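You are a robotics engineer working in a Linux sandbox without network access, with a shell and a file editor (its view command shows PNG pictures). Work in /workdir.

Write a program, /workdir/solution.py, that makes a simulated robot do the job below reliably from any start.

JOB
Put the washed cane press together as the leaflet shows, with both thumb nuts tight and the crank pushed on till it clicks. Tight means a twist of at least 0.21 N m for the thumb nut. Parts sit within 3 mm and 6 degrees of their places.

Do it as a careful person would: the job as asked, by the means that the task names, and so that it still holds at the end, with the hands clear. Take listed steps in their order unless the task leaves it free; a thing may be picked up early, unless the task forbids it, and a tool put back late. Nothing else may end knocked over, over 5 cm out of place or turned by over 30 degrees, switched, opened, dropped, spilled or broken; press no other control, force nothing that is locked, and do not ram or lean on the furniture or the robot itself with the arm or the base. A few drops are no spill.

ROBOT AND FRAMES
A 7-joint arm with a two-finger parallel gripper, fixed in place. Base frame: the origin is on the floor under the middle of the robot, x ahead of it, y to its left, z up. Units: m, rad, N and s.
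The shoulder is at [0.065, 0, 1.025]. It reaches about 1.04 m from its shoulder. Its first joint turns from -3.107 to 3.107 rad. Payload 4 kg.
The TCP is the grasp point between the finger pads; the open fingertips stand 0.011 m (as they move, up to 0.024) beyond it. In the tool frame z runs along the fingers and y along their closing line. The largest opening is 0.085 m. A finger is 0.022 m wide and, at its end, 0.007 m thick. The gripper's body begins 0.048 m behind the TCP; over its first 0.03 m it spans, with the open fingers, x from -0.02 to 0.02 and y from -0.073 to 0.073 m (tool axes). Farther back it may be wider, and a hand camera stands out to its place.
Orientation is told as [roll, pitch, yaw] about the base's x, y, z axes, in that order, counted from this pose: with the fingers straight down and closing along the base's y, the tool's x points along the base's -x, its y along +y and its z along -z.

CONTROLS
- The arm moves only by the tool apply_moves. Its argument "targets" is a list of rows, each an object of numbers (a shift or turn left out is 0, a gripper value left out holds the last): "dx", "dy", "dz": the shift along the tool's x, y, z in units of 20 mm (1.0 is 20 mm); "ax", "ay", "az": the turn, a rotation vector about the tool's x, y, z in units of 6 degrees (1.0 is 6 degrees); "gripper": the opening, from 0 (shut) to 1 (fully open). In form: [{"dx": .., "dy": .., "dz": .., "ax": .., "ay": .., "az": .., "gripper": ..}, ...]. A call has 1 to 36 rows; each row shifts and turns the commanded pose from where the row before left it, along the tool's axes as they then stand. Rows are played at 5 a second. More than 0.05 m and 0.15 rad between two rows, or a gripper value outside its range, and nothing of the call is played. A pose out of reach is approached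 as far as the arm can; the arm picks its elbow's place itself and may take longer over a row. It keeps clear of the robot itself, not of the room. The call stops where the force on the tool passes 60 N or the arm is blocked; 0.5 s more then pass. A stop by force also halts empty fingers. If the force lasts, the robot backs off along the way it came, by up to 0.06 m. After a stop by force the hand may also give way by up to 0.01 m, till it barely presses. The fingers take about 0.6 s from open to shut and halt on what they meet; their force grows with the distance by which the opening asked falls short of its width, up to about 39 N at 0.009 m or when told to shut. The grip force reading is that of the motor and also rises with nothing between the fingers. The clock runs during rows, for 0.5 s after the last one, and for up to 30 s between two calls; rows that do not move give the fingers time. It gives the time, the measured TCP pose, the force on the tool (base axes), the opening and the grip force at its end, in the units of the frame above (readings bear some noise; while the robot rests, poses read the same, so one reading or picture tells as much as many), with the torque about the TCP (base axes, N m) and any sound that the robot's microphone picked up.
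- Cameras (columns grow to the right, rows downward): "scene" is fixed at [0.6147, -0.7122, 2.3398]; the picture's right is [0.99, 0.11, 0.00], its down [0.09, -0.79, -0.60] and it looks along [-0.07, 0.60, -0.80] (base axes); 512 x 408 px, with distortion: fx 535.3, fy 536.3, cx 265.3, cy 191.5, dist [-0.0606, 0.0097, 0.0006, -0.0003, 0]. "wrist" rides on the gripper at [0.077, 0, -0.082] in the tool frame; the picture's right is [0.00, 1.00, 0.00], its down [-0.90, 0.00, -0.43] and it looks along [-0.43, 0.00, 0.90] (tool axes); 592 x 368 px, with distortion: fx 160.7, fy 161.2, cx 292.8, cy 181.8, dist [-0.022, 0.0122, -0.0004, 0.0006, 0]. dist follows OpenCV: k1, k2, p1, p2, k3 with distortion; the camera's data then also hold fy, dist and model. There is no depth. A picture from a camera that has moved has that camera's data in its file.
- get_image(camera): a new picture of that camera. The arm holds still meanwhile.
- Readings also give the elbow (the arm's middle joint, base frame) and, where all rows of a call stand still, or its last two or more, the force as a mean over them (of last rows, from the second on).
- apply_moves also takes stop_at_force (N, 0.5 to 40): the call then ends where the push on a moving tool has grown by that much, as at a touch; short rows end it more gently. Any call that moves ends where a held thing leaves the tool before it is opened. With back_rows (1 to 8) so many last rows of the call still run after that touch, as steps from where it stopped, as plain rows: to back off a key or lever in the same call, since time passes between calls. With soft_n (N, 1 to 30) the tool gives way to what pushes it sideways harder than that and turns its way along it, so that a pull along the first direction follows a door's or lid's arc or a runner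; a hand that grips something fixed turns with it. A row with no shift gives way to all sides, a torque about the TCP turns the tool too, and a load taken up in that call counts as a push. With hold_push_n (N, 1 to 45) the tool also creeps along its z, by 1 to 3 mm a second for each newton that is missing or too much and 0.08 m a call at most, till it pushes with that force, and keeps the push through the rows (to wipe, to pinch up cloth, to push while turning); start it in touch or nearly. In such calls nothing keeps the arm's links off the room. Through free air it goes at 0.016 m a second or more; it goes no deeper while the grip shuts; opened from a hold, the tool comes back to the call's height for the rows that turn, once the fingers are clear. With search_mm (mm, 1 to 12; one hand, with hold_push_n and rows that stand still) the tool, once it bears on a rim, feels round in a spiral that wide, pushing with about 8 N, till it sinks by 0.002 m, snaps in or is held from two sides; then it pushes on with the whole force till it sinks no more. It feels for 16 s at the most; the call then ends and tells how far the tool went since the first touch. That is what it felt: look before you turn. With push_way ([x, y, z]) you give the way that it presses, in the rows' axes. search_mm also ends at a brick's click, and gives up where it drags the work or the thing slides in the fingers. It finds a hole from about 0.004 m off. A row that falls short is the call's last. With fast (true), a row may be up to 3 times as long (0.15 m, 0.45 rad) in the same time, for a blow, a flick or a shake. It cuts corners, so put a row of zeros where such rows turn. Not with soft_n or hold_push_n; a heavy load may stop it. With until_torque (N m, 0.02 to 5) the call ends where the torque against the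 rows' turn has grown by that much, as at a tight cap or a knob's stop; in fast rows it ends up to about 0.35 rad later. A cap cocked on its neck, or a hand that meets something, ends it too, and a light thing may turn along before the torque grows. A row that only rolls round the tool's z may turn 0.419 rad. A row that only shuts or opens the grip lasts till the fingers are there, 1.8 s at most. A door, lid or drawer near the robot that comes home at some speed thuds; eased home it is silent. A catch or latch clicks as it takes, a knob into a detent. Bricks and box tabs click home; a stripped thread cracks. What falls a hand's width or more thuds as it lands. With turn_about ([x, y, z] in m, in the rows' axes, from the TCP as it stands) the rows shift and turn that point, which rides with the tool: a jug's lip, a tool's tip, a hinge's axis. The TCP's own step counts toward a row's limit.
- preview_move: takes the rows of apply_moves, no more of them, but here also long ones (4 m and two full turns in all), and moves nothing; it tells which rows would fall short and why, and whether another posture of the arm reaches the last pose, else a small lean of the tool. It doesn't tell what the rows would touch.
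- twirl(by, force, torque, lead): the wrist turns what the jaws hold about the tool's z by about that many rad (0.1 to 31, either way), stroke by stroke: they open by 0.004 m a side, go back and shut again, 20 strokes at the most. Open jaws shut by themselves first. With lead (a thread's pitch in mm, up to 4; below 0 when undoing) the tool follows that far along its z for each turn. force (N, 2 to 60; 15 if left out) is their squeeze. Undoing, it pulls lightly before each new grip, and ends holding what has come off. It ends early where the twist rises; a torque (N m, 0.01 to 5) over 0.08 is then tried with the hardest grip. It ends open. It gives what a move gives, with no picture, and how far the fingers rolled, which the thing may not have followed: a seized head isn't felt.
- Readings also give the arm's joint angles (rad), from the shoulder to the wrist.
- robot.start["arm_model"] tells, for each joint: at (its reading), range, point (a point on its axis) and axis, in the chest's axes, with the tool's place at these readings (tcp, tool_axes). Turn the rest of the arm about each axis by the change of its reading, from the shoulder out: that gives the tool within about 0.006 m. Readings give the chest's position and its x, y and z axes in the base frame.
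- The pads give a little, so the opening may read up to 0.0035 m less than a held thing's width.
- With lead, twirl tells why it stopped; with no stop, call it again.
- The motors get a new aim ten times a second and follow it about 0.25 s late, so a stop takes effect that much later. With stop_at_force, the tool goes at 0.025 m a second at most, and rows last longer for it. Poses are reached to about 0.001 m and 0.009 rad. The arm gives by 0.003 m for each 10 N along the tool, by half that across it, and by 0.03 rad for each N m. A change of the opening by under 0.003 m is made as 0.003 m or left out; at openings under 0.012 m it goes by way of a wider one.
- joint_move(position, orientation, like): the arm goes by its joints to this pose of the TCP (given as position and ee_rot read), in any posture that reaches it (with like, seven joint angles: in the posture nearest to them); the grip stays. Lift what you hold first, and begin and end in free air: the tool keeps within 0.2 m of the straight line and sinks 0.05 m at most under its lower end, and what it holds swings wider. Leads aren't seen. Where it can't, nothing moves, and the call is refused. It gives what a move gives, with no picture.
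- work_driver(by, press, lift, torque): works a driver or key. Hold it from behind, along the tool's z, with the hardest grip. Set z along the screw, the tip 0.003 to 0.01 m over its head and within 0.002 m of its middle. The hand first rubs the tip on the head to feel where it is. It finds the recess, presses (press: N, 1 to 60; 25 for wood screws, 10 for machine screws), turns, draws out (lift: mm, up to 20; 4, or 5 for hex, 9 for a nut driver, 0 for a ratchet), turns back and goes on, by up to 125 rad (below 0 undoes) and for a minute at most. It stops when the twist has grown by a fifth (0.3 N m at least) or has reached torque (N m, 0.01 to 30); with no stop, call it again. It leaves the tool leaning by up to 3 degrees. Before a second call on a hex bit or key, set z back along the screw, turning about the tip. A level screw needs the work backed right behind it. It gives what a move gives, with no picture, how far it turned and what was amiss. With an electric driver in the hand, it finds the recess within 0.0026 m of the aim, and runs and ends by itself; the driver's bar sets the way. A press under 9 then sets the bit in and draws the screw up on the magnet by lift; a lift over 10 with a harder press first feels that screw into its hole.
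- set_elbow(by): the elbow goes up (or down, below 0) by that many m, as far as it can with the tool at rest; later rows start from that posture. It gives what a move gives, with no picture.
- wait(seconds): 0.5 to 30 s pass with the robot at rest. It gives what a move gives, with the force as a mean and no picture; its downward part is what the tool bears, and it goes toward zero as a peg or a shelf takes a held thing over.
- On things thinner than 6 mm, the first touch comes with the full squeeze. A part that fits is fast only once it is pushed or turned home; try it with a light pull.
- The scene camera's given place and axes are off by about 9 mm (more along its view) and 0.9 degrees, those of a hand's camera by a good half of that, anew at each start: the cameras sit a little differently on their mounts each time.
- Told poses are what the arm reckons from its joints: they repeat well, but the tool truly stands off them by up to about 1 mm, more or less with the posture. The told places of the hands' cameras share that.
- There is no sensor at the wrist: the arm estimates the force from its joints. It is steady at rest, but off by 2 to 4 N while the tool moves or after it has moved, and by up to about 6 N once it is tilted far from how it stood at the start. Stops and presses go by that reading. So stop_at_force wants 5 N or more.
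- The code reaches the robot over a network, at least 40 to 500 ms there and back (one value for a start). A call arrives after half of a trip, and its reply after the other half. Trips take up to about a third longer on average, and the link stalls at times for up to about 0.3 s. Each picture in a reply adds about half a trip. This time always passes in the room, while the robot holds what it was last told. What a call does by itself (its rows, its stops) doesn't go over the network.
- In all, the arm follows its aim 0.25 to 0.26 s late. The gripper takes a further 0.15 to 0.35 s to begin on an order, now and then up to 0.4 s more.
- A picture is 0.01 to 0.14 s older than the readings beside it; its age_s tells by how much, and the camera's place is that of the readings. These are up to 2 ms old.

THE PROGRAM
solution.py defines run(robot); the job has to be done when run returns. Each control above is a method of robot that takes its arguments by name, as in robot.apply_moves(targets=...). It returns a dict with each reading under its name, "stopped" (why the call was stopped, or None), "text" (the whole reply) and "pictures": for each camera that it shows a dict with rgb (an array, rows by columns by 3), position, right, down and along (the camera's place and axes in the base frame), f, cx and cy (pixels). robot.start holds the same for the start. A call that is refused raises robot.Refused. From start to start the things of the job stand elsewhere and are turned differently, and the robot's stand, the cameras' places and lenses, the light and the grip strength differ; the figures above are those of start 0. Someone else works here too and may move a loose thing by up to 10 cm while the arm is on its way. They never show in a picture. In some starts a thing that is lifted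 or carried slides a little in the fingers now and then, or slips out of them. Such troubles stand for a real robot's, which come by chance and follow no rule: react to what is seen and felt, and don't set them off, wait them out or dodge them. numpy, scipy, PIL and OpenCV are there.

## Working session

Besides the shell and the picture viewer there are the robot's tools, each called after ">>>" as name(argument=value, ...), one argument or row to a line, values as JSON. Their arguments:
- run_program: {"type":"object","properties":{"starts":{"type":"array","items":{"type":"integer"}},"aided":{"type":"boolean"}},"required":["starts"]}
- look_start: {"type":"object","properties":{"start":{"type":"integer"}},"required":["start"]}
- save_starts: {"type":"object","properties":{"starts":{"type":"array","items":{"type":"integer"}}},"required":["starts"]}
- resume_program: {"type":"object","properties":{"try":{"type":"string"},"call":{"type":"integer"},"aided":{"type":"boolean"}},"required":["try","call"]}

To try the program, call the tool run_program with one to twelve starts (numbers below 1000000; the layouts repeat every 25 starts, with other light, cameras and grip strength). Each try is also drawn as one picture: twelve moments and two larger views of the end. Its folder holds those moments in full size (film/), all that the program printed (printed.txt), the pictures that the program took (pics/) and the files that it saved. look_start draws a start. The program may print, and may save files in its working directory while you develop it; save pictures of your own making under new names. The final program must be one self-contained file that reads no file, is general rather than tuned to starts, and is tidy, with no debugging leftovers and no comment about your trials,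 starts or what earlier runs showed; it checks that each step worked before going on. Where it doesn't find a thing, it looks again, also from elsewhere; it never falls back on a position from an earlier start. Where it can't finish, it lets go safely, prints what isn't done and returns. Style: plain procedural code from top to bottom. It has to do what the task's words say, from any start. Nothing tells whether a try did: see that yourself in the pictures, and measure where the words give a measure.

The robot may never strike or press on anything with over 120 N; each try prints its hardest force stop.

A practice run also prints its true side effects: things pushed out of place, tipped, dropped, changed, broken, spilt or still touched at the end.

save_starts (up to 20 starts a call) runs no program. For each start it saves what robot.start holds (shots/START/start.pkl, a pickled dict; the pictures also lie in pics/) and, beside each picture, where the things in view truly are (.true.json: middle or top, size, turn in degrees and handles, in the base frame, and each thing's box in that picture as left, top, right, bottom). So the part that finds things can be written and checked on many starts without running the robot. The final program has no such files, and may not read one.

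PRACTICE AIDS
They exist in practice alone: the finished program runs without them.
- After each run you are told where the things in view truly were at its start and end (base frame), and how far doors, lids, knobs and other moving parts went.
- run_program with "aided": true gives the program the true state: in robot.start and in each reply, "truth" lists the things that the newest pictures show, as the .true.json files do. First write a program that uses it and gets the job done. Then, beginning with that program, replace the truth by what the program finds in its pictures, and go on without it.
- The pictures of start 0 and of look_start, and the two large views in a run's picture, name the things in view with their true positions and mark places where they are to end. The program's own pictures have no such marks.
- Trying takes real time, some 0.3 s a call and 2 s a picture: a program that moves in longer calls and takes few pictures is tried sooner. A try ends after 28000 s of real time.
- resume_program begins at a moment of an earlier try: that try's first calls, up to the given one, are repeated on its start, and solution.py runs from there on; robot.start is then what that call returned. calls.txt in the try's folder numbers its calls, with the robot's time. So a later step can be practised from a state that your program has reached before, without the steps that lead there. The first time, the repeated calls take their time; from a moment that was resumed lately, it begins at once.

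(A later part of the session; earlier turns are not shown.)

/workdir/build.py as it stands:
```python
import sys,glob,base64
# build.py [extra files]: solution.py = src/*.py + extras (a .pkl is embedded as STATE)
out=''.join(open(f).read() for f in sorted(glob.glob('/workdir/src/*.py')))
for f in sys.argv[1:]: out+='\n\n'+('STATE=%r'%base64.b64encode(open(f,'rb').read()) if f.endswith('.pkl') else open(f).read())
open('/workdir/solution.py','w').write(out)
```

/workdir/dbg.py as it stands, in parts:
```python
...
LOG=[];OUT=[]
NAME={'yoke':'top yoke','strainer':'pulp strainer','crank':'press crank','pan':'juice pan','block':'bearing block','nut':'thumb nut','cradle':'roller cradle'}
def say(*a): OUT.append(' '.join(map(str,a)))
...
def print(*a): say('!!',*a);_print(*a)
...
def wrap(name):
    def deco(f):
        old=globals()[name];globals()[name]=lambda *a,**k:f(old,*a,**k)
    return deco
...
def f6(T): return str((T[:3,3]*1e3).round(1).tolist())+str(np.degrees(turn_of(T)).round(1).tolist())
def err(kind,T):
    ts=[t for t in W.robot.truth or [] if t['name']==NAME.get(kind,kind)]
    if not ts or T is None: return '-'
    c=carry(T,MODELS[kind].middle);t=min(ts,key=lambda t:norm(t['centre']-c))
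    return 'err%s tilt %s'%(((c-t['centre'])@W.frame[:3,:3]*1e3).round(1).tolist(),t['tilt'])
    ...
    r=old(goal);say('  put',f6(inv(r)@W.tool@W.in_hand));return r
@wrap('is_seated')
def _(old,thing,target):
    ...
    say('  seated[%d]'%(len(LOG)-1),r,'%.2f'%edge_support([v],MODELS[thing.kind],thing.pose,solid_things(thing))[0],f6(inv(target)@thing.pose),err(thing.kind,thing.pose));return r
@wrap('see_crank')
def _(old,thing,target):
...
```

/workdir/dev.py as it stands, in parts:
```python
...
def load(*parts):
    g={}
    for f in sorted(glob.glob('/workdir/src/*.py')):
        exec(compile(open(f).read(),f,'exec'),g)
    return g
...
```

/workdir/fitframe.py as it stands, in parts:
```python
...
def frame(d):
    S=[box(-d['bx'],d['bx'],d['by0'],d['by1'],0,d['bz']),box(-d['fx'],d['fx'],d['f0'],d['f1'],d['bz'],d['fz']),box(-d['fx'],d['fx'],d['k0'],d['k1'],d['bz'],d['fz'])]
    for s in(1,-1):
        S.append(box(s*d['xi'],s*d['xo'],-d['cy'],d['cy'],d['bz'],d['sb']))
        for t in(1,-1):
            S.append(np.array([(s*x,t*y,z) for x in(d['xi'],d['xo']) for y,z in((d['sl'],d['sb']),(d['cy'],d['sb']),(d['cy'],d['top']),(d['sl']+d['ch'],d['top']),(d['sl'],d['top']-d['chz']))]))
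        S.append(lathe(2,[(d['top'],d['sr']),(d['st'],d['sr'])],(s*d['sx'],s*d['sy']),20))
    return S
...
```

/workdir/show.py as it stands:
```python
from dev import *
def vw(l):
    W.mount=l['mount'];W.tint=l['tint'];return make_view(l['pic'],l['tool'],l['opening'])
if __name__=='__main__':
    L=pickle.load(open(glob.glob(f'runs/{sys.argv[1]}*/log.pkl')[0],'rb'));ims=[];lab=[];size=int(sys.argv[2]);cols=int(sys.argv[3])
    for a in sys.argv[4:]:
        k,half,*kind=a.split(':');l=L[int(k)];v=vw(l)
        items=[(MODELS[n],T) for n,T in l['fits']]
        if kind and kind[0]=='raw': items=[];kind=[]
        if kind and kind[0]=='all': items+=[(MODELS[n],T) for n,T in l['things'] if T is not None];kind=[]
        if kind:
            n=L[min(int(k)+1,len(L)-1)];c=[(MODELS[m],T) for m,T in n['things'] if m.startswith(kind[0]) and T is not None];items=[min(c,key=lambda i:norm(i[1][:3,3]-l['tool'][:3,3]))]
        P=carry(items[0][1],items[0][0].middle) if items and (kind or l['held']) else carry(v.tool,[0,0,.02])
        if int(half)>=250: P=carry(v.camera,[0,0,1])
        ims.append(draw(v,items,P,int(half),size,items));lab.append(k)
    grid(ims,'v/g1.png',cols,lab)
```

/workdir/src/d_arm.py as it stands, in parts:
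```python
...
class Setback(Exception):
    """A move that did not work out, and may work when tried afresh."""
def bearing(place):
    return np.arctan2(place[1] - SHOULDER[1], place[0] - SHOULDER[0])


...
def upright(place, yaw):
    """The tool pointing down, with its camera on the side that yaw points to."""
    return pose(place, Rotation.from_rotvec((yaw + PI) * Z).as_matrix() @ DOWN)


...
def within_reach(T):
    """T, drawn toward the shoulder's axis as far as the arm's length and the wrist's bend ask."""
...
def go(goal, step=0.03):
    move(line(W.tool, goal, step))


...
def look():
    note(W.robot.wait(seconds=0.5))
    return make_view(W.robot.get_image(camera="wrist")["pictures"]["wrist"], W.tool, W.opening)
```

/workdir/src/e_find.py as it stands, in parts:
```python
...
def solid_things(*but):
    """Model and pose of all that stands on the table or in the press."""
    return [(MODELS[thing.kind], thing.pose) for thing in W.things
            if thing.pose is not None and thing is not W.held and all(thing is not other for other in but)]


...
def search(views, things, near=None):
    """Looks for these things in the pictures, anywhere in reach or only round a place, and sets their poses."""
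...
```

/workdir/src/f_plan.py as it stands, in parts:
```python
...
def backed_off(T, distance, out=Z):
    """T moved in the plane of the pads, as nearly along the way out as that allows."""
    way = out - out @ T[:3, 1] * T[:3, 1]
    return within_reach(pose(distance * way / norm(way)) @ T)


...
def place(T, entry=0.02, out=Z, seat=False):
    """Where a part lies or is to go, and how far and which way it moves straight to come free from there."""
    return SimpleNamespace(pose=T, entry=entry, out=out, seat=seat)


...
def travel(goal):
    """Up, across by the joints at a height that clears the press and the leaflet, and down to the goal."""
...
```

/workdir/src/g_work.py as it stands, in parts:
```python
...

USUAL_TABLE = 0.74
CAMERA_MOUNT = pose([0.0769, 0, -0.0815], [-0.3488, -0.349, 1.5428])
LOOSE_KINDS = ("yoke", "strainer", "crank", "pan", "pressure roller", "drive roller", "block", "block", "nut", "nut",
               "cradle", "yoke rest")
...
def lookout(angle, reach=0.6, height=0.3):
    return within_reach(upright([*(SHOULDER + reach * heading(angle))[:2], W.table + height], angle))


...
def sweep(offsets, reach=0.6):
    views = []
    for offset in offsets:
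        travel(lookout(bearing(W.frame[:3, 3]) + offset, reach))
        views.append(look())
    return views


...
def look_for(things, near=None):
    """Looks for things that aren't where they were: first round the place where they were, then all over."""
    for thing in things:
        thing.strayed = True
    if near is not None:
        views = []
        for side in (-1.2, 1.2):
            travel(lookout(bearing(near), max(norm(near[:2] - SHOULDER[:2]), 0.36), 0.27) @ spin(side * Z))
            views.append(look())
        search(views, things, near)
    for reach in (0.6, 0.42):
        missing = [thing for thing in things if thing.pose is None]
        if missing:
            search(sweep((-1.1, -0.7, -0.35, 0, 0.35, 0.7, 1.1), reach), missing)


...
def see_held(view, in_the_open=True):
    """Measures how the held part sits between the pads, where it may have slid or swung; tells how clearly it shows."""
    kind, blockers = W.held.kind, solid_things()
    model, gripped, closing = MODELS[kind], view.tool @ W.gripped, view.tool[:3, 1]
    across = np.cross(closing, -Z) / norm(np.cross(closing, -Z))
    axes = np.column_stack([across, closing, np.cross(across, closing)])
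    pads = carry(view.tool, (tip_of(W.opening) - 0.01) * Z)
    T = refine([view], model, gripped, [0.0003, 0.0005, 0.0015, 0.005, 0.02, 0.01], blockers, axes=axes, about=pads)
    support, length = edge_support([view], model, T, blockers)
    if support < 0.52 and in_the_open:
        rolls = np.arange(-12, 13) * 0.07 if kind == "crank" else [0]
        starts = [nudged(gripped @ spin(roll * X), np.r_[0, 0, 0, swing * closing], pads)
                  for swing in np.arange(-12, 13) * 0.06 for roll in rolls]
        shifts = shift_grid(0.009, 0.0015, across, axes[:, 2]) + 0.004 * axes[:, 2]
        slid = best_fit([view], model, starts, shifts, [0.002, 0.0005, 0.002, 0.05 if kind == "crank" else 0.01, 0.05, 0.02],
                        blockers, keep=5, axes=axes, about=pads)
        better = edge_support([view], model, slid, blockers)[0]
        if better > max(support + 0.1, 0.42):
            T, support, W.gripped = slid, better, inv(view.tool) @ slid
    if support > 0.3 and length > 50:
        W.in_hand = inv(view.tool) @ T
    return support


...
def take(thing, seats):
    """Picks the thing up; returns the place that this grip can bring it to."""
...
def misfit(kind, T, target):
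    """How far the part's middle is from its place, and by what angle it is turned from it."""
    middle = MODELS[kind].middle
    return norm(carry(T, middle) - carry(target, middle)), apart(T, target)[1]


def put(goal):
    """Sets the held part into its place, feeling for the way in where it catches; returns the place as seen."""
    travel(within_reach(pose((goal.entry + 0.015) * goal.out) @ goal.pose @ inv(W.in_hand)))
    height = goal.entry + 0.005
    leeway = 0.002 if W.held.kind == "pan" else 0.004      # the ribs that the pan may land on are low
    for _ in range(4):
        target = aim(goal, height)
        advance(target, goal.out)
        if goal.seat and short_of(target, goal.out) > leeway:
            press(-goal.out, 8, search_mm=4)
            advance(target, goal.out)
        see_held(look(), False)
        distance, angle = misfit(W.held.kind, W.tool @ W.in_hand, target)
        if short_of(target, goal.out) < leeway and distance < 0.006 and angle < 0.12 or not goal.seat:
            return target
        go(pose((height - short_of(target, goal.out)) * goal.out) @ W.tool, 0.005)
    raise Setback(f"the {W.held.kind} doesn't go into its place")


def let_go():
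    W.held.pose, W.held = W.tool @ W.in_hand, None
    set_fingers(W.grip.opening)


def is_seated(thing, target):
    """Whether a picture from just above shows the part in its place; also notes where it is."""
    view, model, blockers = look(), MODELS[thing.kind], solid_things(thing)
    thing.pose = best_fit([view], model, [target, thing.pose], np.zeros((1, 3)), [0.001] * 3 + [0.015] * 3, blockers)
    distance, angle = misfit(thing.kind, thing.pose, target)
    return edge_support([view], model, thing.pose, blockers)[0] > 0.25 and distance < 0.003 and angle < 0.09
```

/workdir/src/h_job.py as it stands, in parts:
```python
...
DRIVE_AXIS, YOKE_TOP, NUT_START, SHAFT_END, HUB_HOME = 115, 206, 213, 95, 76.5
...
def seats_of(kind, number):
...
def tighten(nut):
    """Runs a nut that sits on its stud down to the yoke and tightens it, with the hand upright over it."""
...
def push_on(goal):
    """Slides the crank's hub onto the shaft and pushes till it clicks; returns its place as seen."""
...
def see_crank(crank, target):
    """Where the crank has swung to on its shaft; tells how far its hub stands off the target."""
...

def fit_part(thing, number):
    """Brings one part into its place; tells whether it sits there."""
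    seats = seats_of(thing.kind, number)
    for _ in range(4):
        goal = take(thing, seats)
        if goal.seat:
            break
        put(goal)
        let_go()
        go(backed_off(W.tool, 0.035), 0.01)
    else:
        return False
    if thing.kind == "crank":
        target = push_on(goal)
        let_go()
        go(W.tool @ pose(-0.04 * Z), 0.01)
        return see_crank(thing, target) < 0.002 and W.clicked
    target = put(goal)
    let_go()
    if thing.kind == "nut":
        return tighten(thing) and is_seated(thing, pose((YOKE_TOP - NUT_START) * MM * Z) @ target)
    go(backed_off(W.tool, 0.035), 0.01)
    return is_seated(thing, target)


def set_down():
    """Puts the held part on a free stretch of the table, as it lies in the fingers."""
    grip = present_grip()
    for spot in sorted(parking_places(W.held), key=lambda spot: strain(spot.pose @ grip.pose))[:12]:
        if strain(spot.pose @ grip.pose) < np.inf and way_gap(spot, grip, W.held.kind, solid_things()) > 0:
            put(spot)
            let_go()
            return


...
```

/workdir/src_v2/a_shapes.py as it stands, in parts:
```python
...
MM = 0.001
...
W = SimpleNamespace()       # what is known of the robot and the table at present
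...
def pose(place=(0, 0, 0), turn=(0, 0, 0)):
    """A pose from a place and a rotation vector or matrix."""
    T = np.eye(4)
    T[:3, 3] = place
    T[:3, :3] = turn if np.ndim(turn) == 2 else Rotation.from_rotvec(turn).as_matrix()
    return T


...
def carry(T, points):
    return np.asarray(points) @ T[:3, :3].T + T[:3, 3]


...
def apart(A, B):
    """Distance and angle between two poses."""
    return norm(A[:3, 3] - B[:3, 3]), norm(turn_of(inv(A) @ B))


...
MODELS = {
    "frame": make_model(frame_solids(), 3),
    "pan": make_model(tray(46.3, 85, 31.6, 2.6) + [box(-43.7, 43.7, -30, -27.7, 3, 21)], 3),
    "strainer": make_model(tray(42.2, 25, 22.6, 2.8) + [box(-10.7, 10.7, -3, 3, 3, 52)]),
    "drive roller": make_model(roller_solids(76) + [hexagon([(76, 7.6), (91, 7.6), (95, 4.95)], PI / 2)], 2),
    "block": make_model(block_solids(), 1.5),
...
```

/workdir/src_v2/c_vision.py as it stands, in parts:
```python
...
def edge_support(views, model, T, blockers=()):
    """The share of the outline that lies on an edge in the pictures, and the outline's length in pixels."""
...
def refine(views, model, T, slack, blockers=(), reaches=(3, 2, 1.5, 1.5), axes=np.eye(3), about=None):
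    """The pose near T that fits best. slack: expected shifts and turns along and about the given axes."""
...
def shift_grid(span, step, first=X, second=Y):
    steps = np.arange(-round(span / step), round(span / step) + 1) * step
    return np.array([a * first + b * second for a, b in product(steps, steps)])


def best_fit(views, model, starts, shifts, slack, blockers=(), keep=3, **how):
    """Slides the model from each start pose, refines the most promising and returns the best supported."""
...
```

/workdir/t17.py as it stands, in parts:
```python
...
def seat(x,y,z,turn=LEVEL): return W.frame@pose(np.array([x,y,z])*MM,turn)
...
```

View /workdir/v/g1.png

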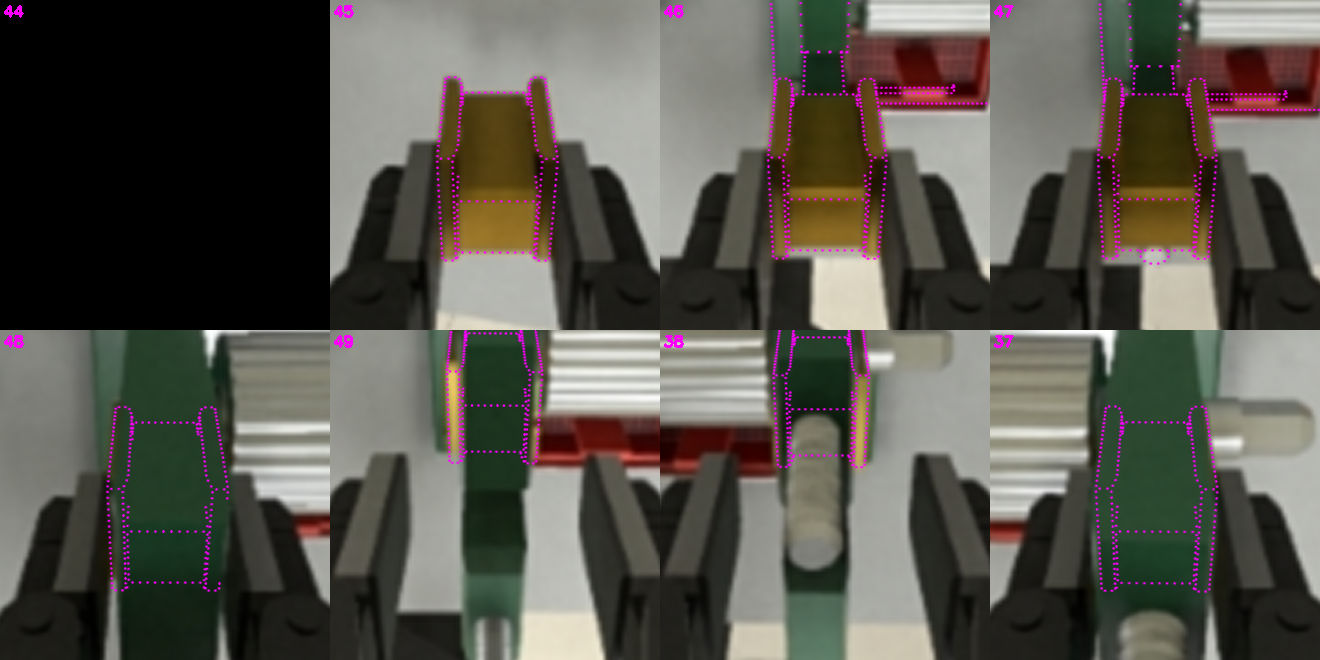

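```bash
cd /workdir; python - <<'E'
def sub(f,a,b,n=1):
    s=open(f).read();assert s.count(a)>=1,(f,a);open(f,'w').write(s.replace(a,b,n))
f='src/g_work.py'
sub(f,'''    T = refine([view], model, gripped, [0.0003, 0.0005, 0.0015, 0.005, 0.02, 0.01], blockers, axes=axes, about=pads)
''','''    start, sinks = (gripped, np.arange(0, 0.009, 0.0005)) if in_the_open else (view.tool @ W.in_hand, [0])
    T = best_fit([view], model, [start], np.outer(sinks, axes[:, 2]), [0.0003, 0.0005, 0.001, 0.005, 0.02, 0.01],
                 blockers, axes=axes, about=pads)
''')
sub(f,"leeway = 0.002 if W.held.kind == \"pan\" else 0.004 ","leeway = 0.002 if W.held.kind == \"pan\" else 0.005 ")
sub(f,"distance < 0.006 and angle < 0.12 or not","distance < 0.007 and angle < 0.12 or not")
s=open(f).read()
i=s.index('def is_seated(')
s=s[:i]+'''def shows_seated(views, thing, target):
    """Whether the pictures show the part in its place rather than somewhere near it; also notes where it is."""
    model, blockers = MODELS[thing.kind], solid_things(thing)
    home = refine(views, model, target, [0.0008] * 3 + [0.012] * 3, blockers)
    shifts = np.vstack([shift_grid(0.008, 0.002) + h * Z for h in np.arange(0, 0.013, 0.002)])
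    starts = [target] if thing.pose is None else [target, thing.pose]
    near = best_fit(views, model, starts, shifts, [0.003] * 3 + [0.05] * 3, blockers)
    at_home, nearby = (edge_support(views, model, T, blockers)[0] for T in (home, near))
    thing.pose = None if max(at_home, nearby) < 0.33 else near if nearby > at_home + 0.12 else home
    return thing.pose is not None and all(np.less(misfit(thing.kind, thing.pose, target), (0.0028, 0.09)))


def views_round(place):
    """Pictures of a place in the press from above, with the camera on three sides."""
    views = []
    for side in (-1.6, 0, 1.6):
        travel(within_reach(upright([*place[:2], W.table + 0.27], bearing(place) + side)))
        views.append(look())
    return views


def is_seated(thing, target):
    """Checks from just above that the part is in its place, and in doubt from other sides too."""
    views = [look()]
    return shows_seated(views, thing, target) or shows_seated(views + views_round(target[:3, 3]), thing, target)
'''
open(f,'w').write(s)
sub(f,'''    for offset in offsets:
        travel(lookout(bearing(W.frame[:3, 3]) + offset, reach))
        views.append(look())''','''    for angle in np.unique(np.minimum(bearing(W.frame[:3, 3]) + np.array(offsets), LEFTMOST)):
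        travel(lookout(angle, reach))
        views.append(look())''')
sub(f,"travel(lookout(bearing(near), max(","travel(lookout(min(bearing(near), LEFTMOST), max(")
sub(f,"USUAL_TABLE = 0.74\n","USUAL_TABLE = 0.74\nLEFTMOST = 1.55     # the farthest that the arm swings left to look round; beyond is the robot's mast\n")
f='src/h_job.py'
s=open(f).read()
i,j=s.index('def fit_part('),s.index('def set_down(')
s=s[:i]+'''def fetch(thing, seats):
    """Takes the part in a grip that can bring it to a seat, putting it down for a new grip where need be."""
    for _ in range(4):
        goal = take(thing, seats)
        if goal.seat:
            return goal
        put(goal)
        let_go()
        go(backed_off(W.tool, 0.035), 0.01)
    raise Setback(f"there is no good grip on the {thing.kind}")


def has_dropped_in(thing, seat):
    """Whether a part that was lost over its place has fallen into it."""
    middle = carry(seat.pose, MODELS[thing.kind].middle)
    return (thing.pose is None and thing.dropped_at is not None and norm((thing.dropped_at - middle)[:2]) < 0.02
            and shows_seated(views_round(middle), thing, seat.pose))


def fit_part(thing, number):
    """Brings one part into its place; tells whether it sits there."""
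    seats = seats_of(thing.kind, number)
    if thing.kind == "crank":
        target = push_on(fetch(thing, seats))
        let_go()
        go(W.tool @ pose(-0.04 * Z), 0.01)
        return see_crank(thing, target) < 0.0025 and W.clicked
    target = seats[0].pose
    if not has_dropped_in(thing, seats[0]):
        target = put(fetch(thing, seats))
        let_go()
    if thing.kind == "nut":
        return tighten(thing) and is_seated(thing, pose((YOKE_TOP - NUT_START) * MM * Z) @ target)
    go(backed_off(W.tool, 0.035), 0.01)
    return is_seated(thing, target)


'''+s[j:]
open(f,'w').write(s)
f='dbg.py'
s=open(f).read()
i,j=s.index("@wrap('is_seated')"),s.index("@wrap('see_crank')")
s=s[:i]+'''@wrap('shows_seated')
def _(old,views,thing,target):
    r=old(views,thing,target)
    if thing.pose is None: say('  seated[%d]'%views[-1].k,r,'0.0 none');return r
    for v in views: LOG[v.k]['fits'].append((thing.kind,thing.pose))
    say('  seated[%d]'%views[-1].k,r,'%.2f'%edge_support(views,MODELS[thing.kind],thing.pose,solid_things(thing))[0],f6(inv(target)@thing.pose),err(thing.kind,thing.pose));return r
'''+s[j:]
open(f,'w').write(s)
E
cat > t30.py <<'E'
from dev import *
from show import vw
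NAME={'yoke':'top yoke','strainer':'pulp strainer','crank':'press crank','pan':'juice pan','block':'bearing block','nut':'thumb nut'}
import re
for d in sys.argv[1:]:
  for f in sorted(glob.glob(f'runs/{d}*/log.pkl')):
    L=pickle.load(open(f,'rb'))
    for line_ in open(f.replace('.pkl','.txt')):
        m=re.match(r'  seated\[(\d+)\]',line_)
        if not m: continue
        l=L[int(m[1])];kind,T=l['fits'][-1];v=vw(l);W.held=None
        W.things=[SimpleNamespace(kind=a,pose=b) for a,b in l['things']]
        th=min((t for t in W.things if t.kind==kind and t.pose is not None),key=lambda t:apart(t.pose,T)[0])
        q=re.search(r'\[([-\d., ]+)\]\[([-\d., ]+)\]',line_);D=pose(np.array(eval(q[1]))*1e-3,np.radians(eval(q[2])));target=T@inv(D)
        out=[]
        for off in (0,-.004,-.008):
            keep=th.pose;t0=time.time();r=shows_seated([v],th,pose(off*Z)@target)
            out.append('%s %s'%(r,None if th.pose is None else (np.array(misfit(kind,th.pose,pose(off*Z)@target))*[1e3,57]).round(1)));th.pose=keep
        print(f[5:16],m[1],kind[:6],out,'%.1f'%(time.time()-t0))
E
python t30.py 021 020; python t29.py 021_start3 020 | grep block | awk '{printf "%s  |  ", $0; if (NR%2==0) print ""}'
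```

```text
021_start2/ 17 pan ['True [0.6 0.4]', 'True [0.9 0.8]', 'False [7.9 0.5]'] 0.1
021_start2/ 24 strain ['True [0.5 0.4]', 'False [13.4  3.5]', 'False [6.9 0.8]'] 0.1
021_start2/ 31 drive  ['True [0.4 0.1]', 'False [4.8 0.4]', 'False [8.8 0.4]'] 0.1
021_start2/ 38 block ['True [0.5 0.1]', 'True [0.7 0.2]', 'True [0.4 0.1]'] 0.1
021_start2/ 45 block ['True [2.4 0.4]', 'False [3.6 0.5]', 'False [4.7 0.5]'] 0.1
021_start2/ 52 pressu ['True [0.2 0.2]', 'True [0.3 0.6]', 'True [0.6 0.3]'] 0.1
021_start2/ 59 yoke ['True [0.5 0.3]', 'False [4.2 0.6]', 'False [8.1 0.6]'] 0.1
021_start2/ 70 nut ['True [0.1 0. ]', 'False [4.2 0.3]', 'False [8.2 0.3]'] 0.1
021_start2/ 77 nut ['True [0.1 0. ]', 'True [1.2 0.1]', 'False [7.7 0.2]'] 0.1
021_start3/ 17 pan ['True [0.6 0.7]', 'True [1.1 0.8]', 'False [7.2 0.6]'] 0.1
021_start3/ 24 strain ['True [0.4 0.2]', 'True [1.1 0.1]', 'False [16.9  2. ]'] 0.1
021_start3/ 31 drive  ['True [0.7 0.4]', 'False [4.3 0.9]', 'False [8.3 0.9]'] 0.1
021_start3/ 38 block ['True [0.4 0.1]', 'True [2.1 0.3]', 'False [4.2 0.6]'] 0.1
021_start3/ 49 block ['True [0.1 0. ]', 'True [0.3 0.1]', 'False [6.5 0.8]'] 0.1
020_start0/ 20 block ['True [0.4 0.1]', 'True [0.4 0.1]', 'True [0.2 0.1]'] 0.1
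020_start0/ 27 pressu ['True [0.3 0.2]', 'True [0.7 0.5]', 'True [0.7 0.1]'] 0.1
020_start0/ 38 yoke ['True [0.7 0.2]', 'False [4.5 0.4]', 'False [8.5 0.4]'] 0.1
020_start0/ 45 nut ['True [0.3 0. ]', 'False [3.9 0.5]', 'False [7.9 0.5]'] 0.0
020_start0/ 52 nut ['True [0.3 0. ]', 'True [1.2 0.1]', 'False [7.7 0.3]'] 0.1
021_start3 34 block 0.72  [ 0.5 -0.6  0.6] [-0.  0.  0.] 0.0s  |  021_start3 35 block 0.71  [ 0.3  0.2 -0.3] [ 0.  -0.2 -0. ] 0.0s  |  
021_start3 36 block 0.70  [ 0.2  0.3 -0. ] [ 0.  -0.2 -0. ] 0.0s  |  021_start3 37 block 0.62 WIDE [-0.3 -0.3  5. ] [ -0.  -20.5   0.1] 0.1s  |  
021_start3 45 block 0.77  [0.8 0.3 0.9] [ 0.  -0.1 -0.1] 0.0s  |  021_start3 46 block 0.72  [0.1 0.7 1.8] [ 0. -0. -0.] 0.0s  |  
021_start3 47 block 0.72  [0.3 0.7 1.5] [ 0.   0.2 -0. ] 0.0s  |  021_start3 48 block 0.63 WIDE [-8.5 -9.4 11. ] [ -0.  -41.4  -0. ] 0.1s  |  
020 4 block 0.62  [-0.4 -0.4 -0.7] [ 0.  -0.1 -0.1] 0.0s  |  020 5 block 0.68  [-0.6 -0.4 -1.1] [ 0.  -0.5 -0.1] 0.0s  |  
020 6 block 0.68  [-0.2  0.  -0.3] [ 0.  -0.6 -0.1] 0.0s  |  020 7 block 0.69  [-0.6  0.3 -0.8] [ 0.  -0.6 -0.1] 0.0s  |  
020 10 block 0.67  [ 1.3  0.6 -0.3] [ 0. -0.  0.] 0.0s  |  020 11 block 0.67  [ 1.3  0.5 -3.3] [ 0.   0.1 -0. ] 0.0s  |  
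020 12 block 0.65  [ 0.7 -0.5 -3.2] [ 0.  -0.1 -0. ] 0.0s  |  020 13 block 0.52  [ 1.3  0.8 -2.8] [-0.   0.1  0. ] 0.2s  |  
020 14 block 0.64  [ 0.2  0.4 -3.9] [ 0.   0.1 -0. ] 0.0s  |  020 15 block 0.66  [ 0.7  0.  -5.4] [-0.  -0.2 -0. ] 0.0s  |  
020 16 block 0.61 WIDE [ 3.6  3.4 -4.9] [-0.  17.3 -0. ] 0.2s  |  020 17 block 0.56  [ 3.2  2.6 -6.3] [-0.  -0.2  0. ] 0.0s  |  
020 18 block 0.58  [ 3.3  2.1 -6. ] [ 0.  -0.3 -0. ] 0.0s  |  020 19 block 0.54  [ 3.5  2.7 -5.5] [ 0.  0. -0.] 0.0s  |  
```

```bash
cd /workdir; python build.py dbg.py
```

```text
(no output)
```

>>> run_program(
  starts=[4,5,6,7],
  aided=true,
)

```text
start 4: the program ran to its end; ended at 1483 s after 574 calls; force stops 0; side effects: none; picture: runs/022_start4/film.png
truly, at the start (base frame, m): juice pan middle [0.37, 0.22, 0.756], turned -15.0 degrees; pulp strainer middle [0.579, -0.002, 0.766], turned -83.0 degrees; drive roller middle [0.555, -0.368, 0.773], turned 27.0 degrees; bearing block middle [0.682, -0.134, 0.758], turned 146.0 degrees; bearing block middle [0.417, -0.005, 0.758], turned 165.0 degrees; pressure roller middle [0.643, -0.404, 0.773], turned -22.0 degrees; top yoke middle [0.393, -0.115, 0.767], turned 11.0 degrees; thumb nut middle [0.506, 0.254, 0.749], turned -86.0 degrees; thumb nut middle [0.371, 0.073, 0.749], turned 61.0 degrees; press crank middle [0.355, -0.552, 0.753], turned -6.0 degrees; yoke rest middle [0.56, 0.145, 0.752], turned -90.0 degrees
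truly, at the end (base frame, m): juice pan middle [0.52, -0.201, 0.768], turned -89.0 degrees; pulp strainer middle [0.465, -0.203, 0.782], turned -90.0 degrees; drive roller middle [0.55, -0.213, 0.855], turned 180.0 degrees; bearing block middle [0.549, -0.144, 0.881], turned 90.0 degrees; bearing block middle [0.549, -0.254, 0.881], turned 90.0 degrees; pressure roller middle [0.551, -0.2, 0.908], turned 180.0 degrees; top yoke middle [0.55, -0.2, 0.945], turned -90.0 degrees; thumb nut middle [0.578, -0.255, 0.955], turned -150.0 degrees; thumb nut middle [0.522, -0.145, 0.955], turned 20.0 degrees; press crank middle [0.551, -0.325, 0.814], turned 0.0 degrees; roller cradle middle [0.601, -0.379, 0.749], turned -120.0 degrees; leaflet middle [0.845, -0.384, 0.873], turned -90.0 degrees
Setback: the pan doesn't go into its place
The press is put together.

start 5: the program ran to its end; ended at 1005 s after 432 calls; force stops 0; side effects: none; picture: runs/022_start5/film.png
truly, at the start (base frame, m): juice pan middle [0.188, 0.344, 0.756], turned -142.0 degrees; pulp strainer middle [0.395, 0.404, 0.766], turned 142.0 degrees; drive roller middle [0.747, 0.074, 0.773], turned 125.0 degrees; bearing block middle [0.5, 0.43, 0.758], turned -10.0 degrees; bearing block middle [0.442, 0.182, 0.758], turned -6.0 degrees; pressure roller middle [0.77, 0.166, 0.773], turned 77.0 degrees; top yoke middle [0.19, 0.577, 0.767], turned -155.0 degrees; thumb nut middle [0.334, 0.184, 0.749], turned 76.0 degrees; thumb nut middle [0.355, 0.262, 0.749], turned 37.0 degrees; press crank middle [0.716, -0.117, 0.753], turned 73.0 degrees
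truly, at the end (base frame, m): juice pan middle [0.544, 0.262, 0.768], turned -45.0 degrees; pulp strainer middle [0.505, 0.223, 0.782], turned 135.0 degrees; drive roller middle [0.574, 0.273, 0.855], turned -135.0 degrees; bearing block middle [0.604, 0.244, 0.881], turned -45.0 degrees; pressure roller middle [0.565, 0.284, 0.908], turned 45.0 degrees; top yoke middle [0.566, 0.283, 0.945], turned 135.0 degrees; thumb nut middle [0.507, 0.302, 0.955], turned 78.0 degrees; thumb nut middle [0.624, 0.264, 0.955], turned 18.0 degrees; press crank middle [0.654, 0.194, 0.814], turned -137.0 degrees; roller cradle middle [0.751, 0.122, 0.749], turned -22.0 degrees; leaflet middle [0.967, 0.283, 0.873], turned -48.0 degrees
The press is put together.

start 6: the program ran to its end; ended at 1136 s after 482 calls; force stops 0; side effects: none; picture: runs/022_start6/film.png
truly, at the start (base frame, m): juice pan middle [0.472, 0.49, 0.756], turned 118.0 degrees; pulp strainer middle [0.663, 0.423, 0.766], turned 9.0 degrees; drive roller middle [0.632, 0.174, 0.773], turned 78.0 degrees; bearing block middle [0.239, 0.303, 0.758], turned -26.0 degrees; bearing block middle [0.363, 0.288, 0.758], turned 61.0 degrees; pressure roller middle [0.716, 0.219, 0.773], turned 29.0 degrees; top yoke middle [0.332, 0.636, 0.766], turned 171.0 degrees; thumb nut middle [0.232, 0.47, 0.749], turned -62.0 degrees; thumb nut middle [0.087, 0.421, 0.749], turned 81.0 degrees; press crank middle [0.677, -0.011, 0.753], turned 35.0 degrees
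truly, at the end (base frame, m): juice pan middle [0.509, 0.298, 0.768], turned -45.0 degrees; pulp strainer middle [0.47, 0.258, 0.782], turned -45.0 degrees; drive roller middle [0.539, 0.309, 0.855], turned -135.0 degrees; bearing block middle [0.569, 0.279, 0.881], turned 135.0 degrees; pressure roller middle [0.53, 0.318, 0.908], turned 45.0 degrees; top yoke middle [0.531, 0.319, 0.945], turned 135.0 degrees; thumb nut middle [0.472, 0.337, 0.955], turned -87.0 degrees; thumb nut middle [0.589, 0.299, 0.955], turned -1.0 degrees; press crank middle [0.62, 0.231, 0.814], turned 45.0 degrees; roller cradle middle [0.671, 0.202, 0.749], turned -70.0 degrees; leaflet middle [0.942, 0.293, 0.873], turned -35.0 degrees
Setback: it found no way there; nothing moved
The press is put together.

start 7: the program ran to its end; ended at 1042 s after 440 calls; force stops 0; side effects: none; picture: runs/022_start7/film.png
truly, at the start (base frame, m): juice pan middle [0.378, 0.36, 0.756], turned -28.0 degrees; pulp strainer middle [0.618, 0.476, 0.766], turned 147.0 degrees; drive roller middle [0.676, 0.189, 0.773], turned 120.0 degrees; bearing block middle [0.534, 0.131, 0.758], turned -136.0 degrees; bearing block middle [0.566, 0.088, 0.758], turned 140.0 degrees; pressure roller middle [0.707, 0.279, 0.773], turned 71.0 degrees; top yoke middle [0.483, 0.668, 0.767], turned -42.0 degrees; thumb nut middle [0.245, 0.442, 0.749], turned -17.0 degrees; thumb nut middle [0.189, 0.397, 0.749], turned 15.0 degrees; press crank middle [0.663, -0.019, 0.753], turned 37.0 degrees
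truly, at the end (base frame, m): juice pan middle [0.545, 0.332, 0.768], turned -45.0 degrees; pulp strainer middle [0.507, 0.293, 0.782], turned 135.0 degrees; drive roller middle [0.574, 0.344, 0.855], turned -135.0 degrees; bearing block middle [0.604, 0.315, 0.881], turned -45.0 degrees; pressure roller middle [0.566, 0.354, 0.908], turned 45.0 degrees; top yoke middle [0.566, 0.353, 0.945], turned -45.0 degrees; thumb nut middle [0.507, 0.373, 0.955], turned -52.0 degrees; thumb nut middle [0.624, 0.334, 0.955], turned -3.0 degrees; press crank middle [0.656, 0.266, 0.814], turned 45.0 degrees; roller cradle middle [0.685, 0.236, 0.749], turned -28.0 degrees; leaflet middle [0.957, 0.357, 0.873], turned -53.0 degrees
The press is put together.
```

```bash
cd /workdir; python rep.py 022
```

```text
## 022_start4
  search [1 2 3 4 5 6 7 8 9 10] False [yoke 0.53 strain 0.56 crank 0.62 pan 0.52 pressu 0.38 drive  0.46 block 0.5 block 0.45 nut 0.69 nut 0.59 cradle 0.58 yoke r 0.69]
== pan 34 t 90.2
  held[13] #49 0.62 WIDE [-1.5, -0.1, 6.5] [-0.4, 40.3, -0.2] open 2.9 err[-0.7, -2.3, -6.9] tilt 0
  held[14] #55 0.60 WIDE [9.4, -0.1, -0.1] [0.0, 10.5, -0.0] open 2.9 err[0.2, 0.3, -9.7] tilt 40
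  held[15] #60 0.52 moved [0.2, -0.4, -0.2] [0.1, 0.2, -0.0] open 3.2 err[-1.6, 1.0, -10.5] tilt 51
  #67 apply_moves {'stop_at_force': 9} stopped in row 9: the force on the tool changed by as much as was aske [-4.3, -1.7, 1.8] {}
  #68 apply_moves {'hold_push_n': 8, 'search_mm': 4}  [13.8, -1.5, 4.9] {'the tool went since the first touch': [-0.0029, -0.0031, -0.0011]}
  #69 apply_moves {'stop_at_force': 9} stopped in row 3: the force on the tool changed by as much as was aske [-0.3, -2.2, 1.0] {}
  held[16] #71 0.33 moved [0.1, -0.1, 0.1] [0.1, -0.3, -0.1] open 2.9 err[-1.5, 0.9, -10.7] tilt 48
  held[17] #74 0.51 moved [7.4, 0.8, 4.9] [0.0, -0.3, 0.2] open 3.2 err[-1.8, 0.9, -20.2] tilt 49
  held[18] #79 0.52 moved [0.0, -0.0, 0.1] [0.0, 0.1, 0.0] open 3.2 err[-1.3, 0.3, -20.1] tilt 47
  #85 apply_moves {'stop_at_force': 9} stopped in row 10: the force on the tool changed by as much as was ask [-1.9, -3.5, 0.8] {}
  #86 apply_moves {'hold_push_n': 8, 'search_mm': 4}  [-2.1, 1.6, 6.9] {'the tool went since the first touch': [-0.0015, 0.0032, -0.0013]}
  held[19] #90 0.33 moved [-0.3, 0.1, -0.3] [0.0, 0.3, -0.0] open 3.2 err[-1.0, 0.5, -20.0] tilt 45
  held[20] #94 0.52 moved [-0.1, -0.1, 0.0] [-0.1, -0.1, 0.0] open 3.2 err[-1.5, 1.0, -19.6] tilt 45
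  held[21] #97 0.52 moved [-0.1, 0.0, 0.0] [-0.0, -0.1, -0.0] open 3.2 err[-1.5, 0.3, -19.5] tilt 45
  #105 apply_moves {'hold_push_n': 8, 'search_mm': 4}  [4.7, 2.0, 6.3] {'the tool went since the first touch': [-0.0026, -0.0023, -0.0021]}
  held[22] #109 0.48 moved [-0.5, 0.0, -0.5] [0.0, 0.5, -0.1] open 2.9 err[-1.1, 0.3, -19.3] tilt 41
  held[23] #113 0.54 moved [-0.1, -0.1, -0.2] [0.0, -0.2, 0.2] open 3.2 err[-2.1, 0.7, -19.8] tilt 41
  held[24] #118 0.54 moved [-0.1, 0.0, 0.1] [-0.0, -0.1, -0.0] open 3.2 err[-1.3, 0.7, -19.1] tilt 41
  #128 apply_moves {'hold_push_n': 8, 'search_mm': 4}  [2.3, -5.3, 6.3] {'the tool went since the first touch': [-0.002, -0.0021, -0.0019]}
  held[25] #132 0.43 moved [-0.5, 0.1, -0.7] [0.1, 0.7, -0.1] open 2.9 err[-1.0, 0.5, -19.6] tilt 36
!! Setback: the pan doesn't go into its place
  held[26] #139 0.55 moved [-0.4, 0.0, -0.1] [0.0, -0.7, 0.0] open 3.2 err[-1.1, 1.7, -18.9] tilt 37
  held[27] #144 0.61 WIDE [4.0, -0.1, -4.9] [0.1, 3.1, 0.0] open 3.2 err[2.7, -4.2, -19.3] tilt 37
  held[28] #151 0.63 moved [-0.4, 0.2, 0.3] [-0.2, -0.2, -0.1] open 3.2 err[2.0, -3.1, -19.1] tilt 40
  close_in[29..29] False err[-0.0, -3.8, 5.9] tilt 0
  close_in[30..30] False err[-6.0, -5.5, 5.7] tilt 0
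  close_in[31..32] True err[-6.2, -7.5, 4.2] tilt 0
  held[33] #183 0.55 WIDE [-6.2, -0.3, 7.8] [0.3, -1.5, 0.2] open 2.9 err[-1.0, 1.9, -3.4] tilt 0
  held[34] #188 0.56 moved [0.0, 0.0, -0.0] [-0.0, -0.0, 0.0] open 2.9 err[-1.7, 0.3, -3.7] tilt 2
  held[35] #191 0.56 moved [-0.0, 0.0, 0.0] [-0.0, -0.0, -0.0] open 2.9 err[-1.9, 0.4, -3.7] tilt 2
  held[36] #200 0.56 moved [-0.6, 0.2, -0.3] [-0.1, 0.0, -0.3] open 3.2 err[-1.9, -0.2, -3.5] tilt 2
== block 280 t 616.6
  held[57] #313 0.38 moved [-0.0, -0.1, -0.1] [0.0, -0.0, -0.0] open 22.8 err[-0.0, 0.0, -0.8] tilt 0
  seated[58] False 0.59 [1.9, -7.8, 0.4][-0.3, -1.1, -0.3] err[-1.5, 7.2, 0.2] tilt 0
== block 332 t 715.1
  held[67] #365 0.33 moved [0.0, 0.0, -0.0] [-0.0, 0.0, 0.0] open 22.8 err[-0.6, 0.1, -0.0] tilt 0
== crank 528 t 1392.3
  crank[104] 1.1 [75.5, 0.2, 115.5][-87.5, 0.0, -0.0] err[-0.7, 0.7, 0.0] tilt 90
!! The press is put together.
== end 574 t 1482.5
## 022_start5
  search [1 2 3 4 5 6 7 8 9 10] False [yoke 0.62 strain 0.69 crank 0.73 pan 0.6 pressu 0.37 drive  0.58 block 0.5 block 0.41 nut 0.83 nut 0.85 cradle 0.59 yoke r 0.76]
== block 148 t 261.6
  held[37] #184 0.48 moved [0.0, 0.2, 0.0] [-0.0, 0.1, -0.0] open 23.2 err[71.5, 158.2, 123.6] tilt 0
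== pressure roller 222 t 359.8
  close_in[46..47] False err[0.8, -2.6, -0.2] tilt 90
== crank 388 t 943.7
  crank[83] 0.8 [75.9, -0.0, 115.3][-90.3, 0.0, -0.1] err[-0.3, -0.4, 0.7] tilt 90
!! The press is put together.
== end 432 t 1005.1
## 022_start6
== pan 33 t 80.0
  search [13 14] True [pan 0.66]
  close_in[11..14] False err[0.3, 0.5, 0.5] tilt 0
  close_in[15..16] True err[-2.2, -0.0, -2.5] tilt 0
  held[17] #68 0.60 moved [-0.3, 0.1, -1.0] [0.0, 0.2, -0.2] open 2.7 err[-3.0, 0.5, -1.9] tilt 1
!! Setback: it found no way there; nothing moved
  held[20] #84 0.62 moved [-0.4, -0.1, -0.4] [-0.0, -0.6, 0.0] open 2.7 err[2.4, -2.5, -1.7] tilt 2
== crank 438 t 1062.3
  crank[91] 0.2 [76.2, -0.9, 114.8][-86.7, -0.0, -0.0] err[0.0, -0.1, 0.6] tilt 90
!! The press is put together.
== end 482 t 1135.7
## 022_start7
  search [1 2 3 4 5 6 7 8 9 10] False [yoke 0.59 strain 0.58 crank 0.62 pan 0.46 pressu 0.5 drive  0.46 block 0.53 block 0.41 nut 0.61 nut 0.56 cradle 0.55 yoke r 0.65]
== pan 33 t 76.8
  search [13 14] True [pan 0.54]
  close_in[11..14] False err[-1.1, -0.4, 0.6] tilt 0
== pressure roller 240 t 399.8
  held[55] #270 0.38 moved [0.0, -0.0, -0.1] [-0.0, -0.1, -0.1] open 47.9 err[-1.1, -0.4, 0.0] tilt 90
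== yoke 274 t 445.9
  held[59] #293 0.69 moved [-0.2, -0.1, -0.3] [0.1, -0.2, -0.0] open 44.1 err[-1.5, -0.7, -2.6] tilt 0
  seated[63] True 0.62 [-0.3, -0.0, -0.2][0.1, -0.0, -0.0] err[-1.4, -0.3, -2.6] tilt 0
== nut 356 t 735.8
  held[74] #376 0.41 moved [0.0, -0.1, -0.1] [0.0, -0.1, -0.0] open 30.8 err[-1.5, -0.6, -0.1] tilt 0
  held[75] #381 0.38 moved [0.0, 0.0, 0.0] [-0.0, 0.1, -0.0] open 30.8 err[-1.5, 0.0, -0.6] tilt 1
  held[76] #388 0.34 moved [-0.0, 0.1, -0.0] [0.0, 0.1, -0.0] open 30.8 err[-1.1, -0.6, -0.2] tilt 0
== crank 396 t 971.1
  crank[85] 1.5 [75.6, 0.1, 115.7][-86.3, 0.0, -0.1] err[-2.2, 0.3, 0.0] tilt 90
!! The press is put together.
== end 440 t 1042.2
```

```bash
cd /workdir; grep -n "plan pan" runs/022_start[467]/log.txt | cut -c1-170; python show.py 022_start4 440 3 12:190:pan 13:190 14:190 31:190:pan 32:190:pan 33:190; sed -n 66,76p runs/022_start6/calls.txt
```

```text
runs/022_start4/log.txt:3:  plan pan ([0.0, -84.0, 22.0], [0.0, 1.0, 0.0], 'lean 6/6', True, '[0.0, -29.6, 12.0][0.0, -0.0, -0.0]')
runs/022_start4/log.txt:36:  plan pan ([0.0, -84.0, 22.0], [0.0, 1.0, 0.0], 'lean 0/0', True, '[0.0, -29.6, 12.0][0.0, -0.0, -0.0]')
runs/022_start4/log.txt:38:  plan pan ([0.0, -84.0, 22.0], [0.0, 1.0, 0.0], 'lean 0/0', True, '[0.0, -29.6, 12.0][0.0, -0.0, -0.0]')
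runs/022_start4/log.txt:40:  plan pan ([0.0, -84.0, 22.0], [0.0, 1.0, 0.0], 'lean 0/0', True, '[0.0, -29.6, 12.0][0.0, -0.0, -0.0]')
runs/022_start6/log.txt:3:  plan pan ([0.0, -84.0, 22.0], [0.0, 1.0, 0.0], 'lean 0/0', True, '[0.0, -29.6, 12.0][-0.0, -0.0, 0.0]')
runs/022_start6/log.txt:6:  plan pan ([0.0, -84.0, 22.0], [0.0, 1.0, 0.0], 'lean 18/18', True, '[0.0, -29.6, 12.0][-0.0, -0.0, 0.0]')
runs/022_start6/log.txt:15:  plan pan ([0.0, -84.0, 22.0], [0.0, 1.0, 0.0], 'lean 0/0', True, '[0.0, -29.6, 12.0][-0.0, -0.0, 0.0]')
runs/022_start7/log.txt:3:  plan pan ([0.0, -84.0, 22.0], [0.0, 1.0, 0.0], 'lean 0/0', True, '[-0.0, -29.6, 12.0][0.0, -0.0, -0.0]')
runs/022_start7/log.txt:6:  plan pan ([0.0, -84.0, 22.0], [0.0, 1.0, 0.0], 'lean 2/0', True, '[-0.0, -29.6, 12.0][0.0, -0.0, -0.0]')
66 159.0 s apply_moves
67 160.3 s wait
68 160.5 s get_image
69 163.3 s apply_moves
70 171.2 s joint_move
71 173.6 s apply_moves
72 174.9 s wait
73 175.1 s get_image
74 176.4 s apply_moves
75 177.6 s apply_moves
76 178.5 s apply_movesTraceback (most recent call last):
  File "/workdir/show.py", line 12, in <module>
    n=L[min(int(k)+1,len(L)-1)];c=[(MODELS[m],T) for m,T in n['things'] if m.startswith(kind[0]) and T is not None];items=[min(c,key=lambda i:norm(i[1][:3,3]-l['tool'][:3,3]))]
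                                                                                                                           ~~~^^^^^^^^^^^^^^^^^^^^^^^^^^^^^^^^^^^^^^^^^^^^^^^^^
ValueError: min() iterable argument is empty
```

View /workdir/v/g1.png

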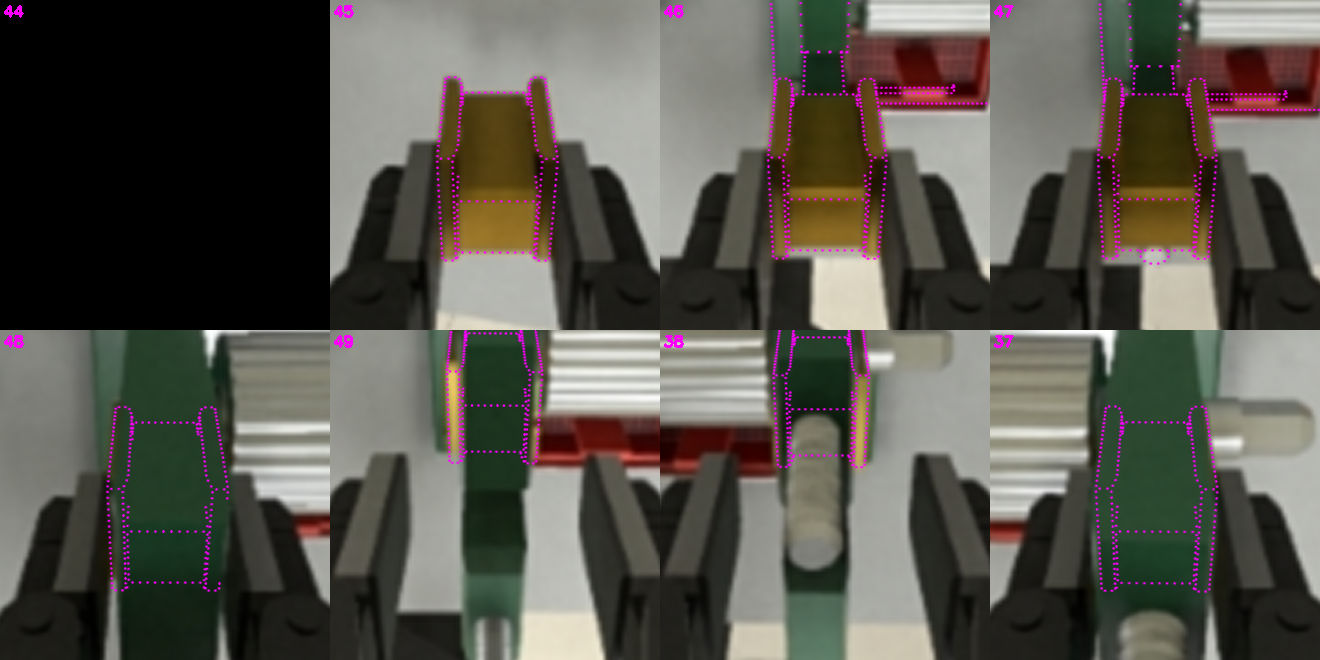

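```bash
cd /workdir; python show.py 022_start4 440 3 11:190:pan 13:190 14:190 31:190:pan 33:190 34:190
```

```text
(no output)
```

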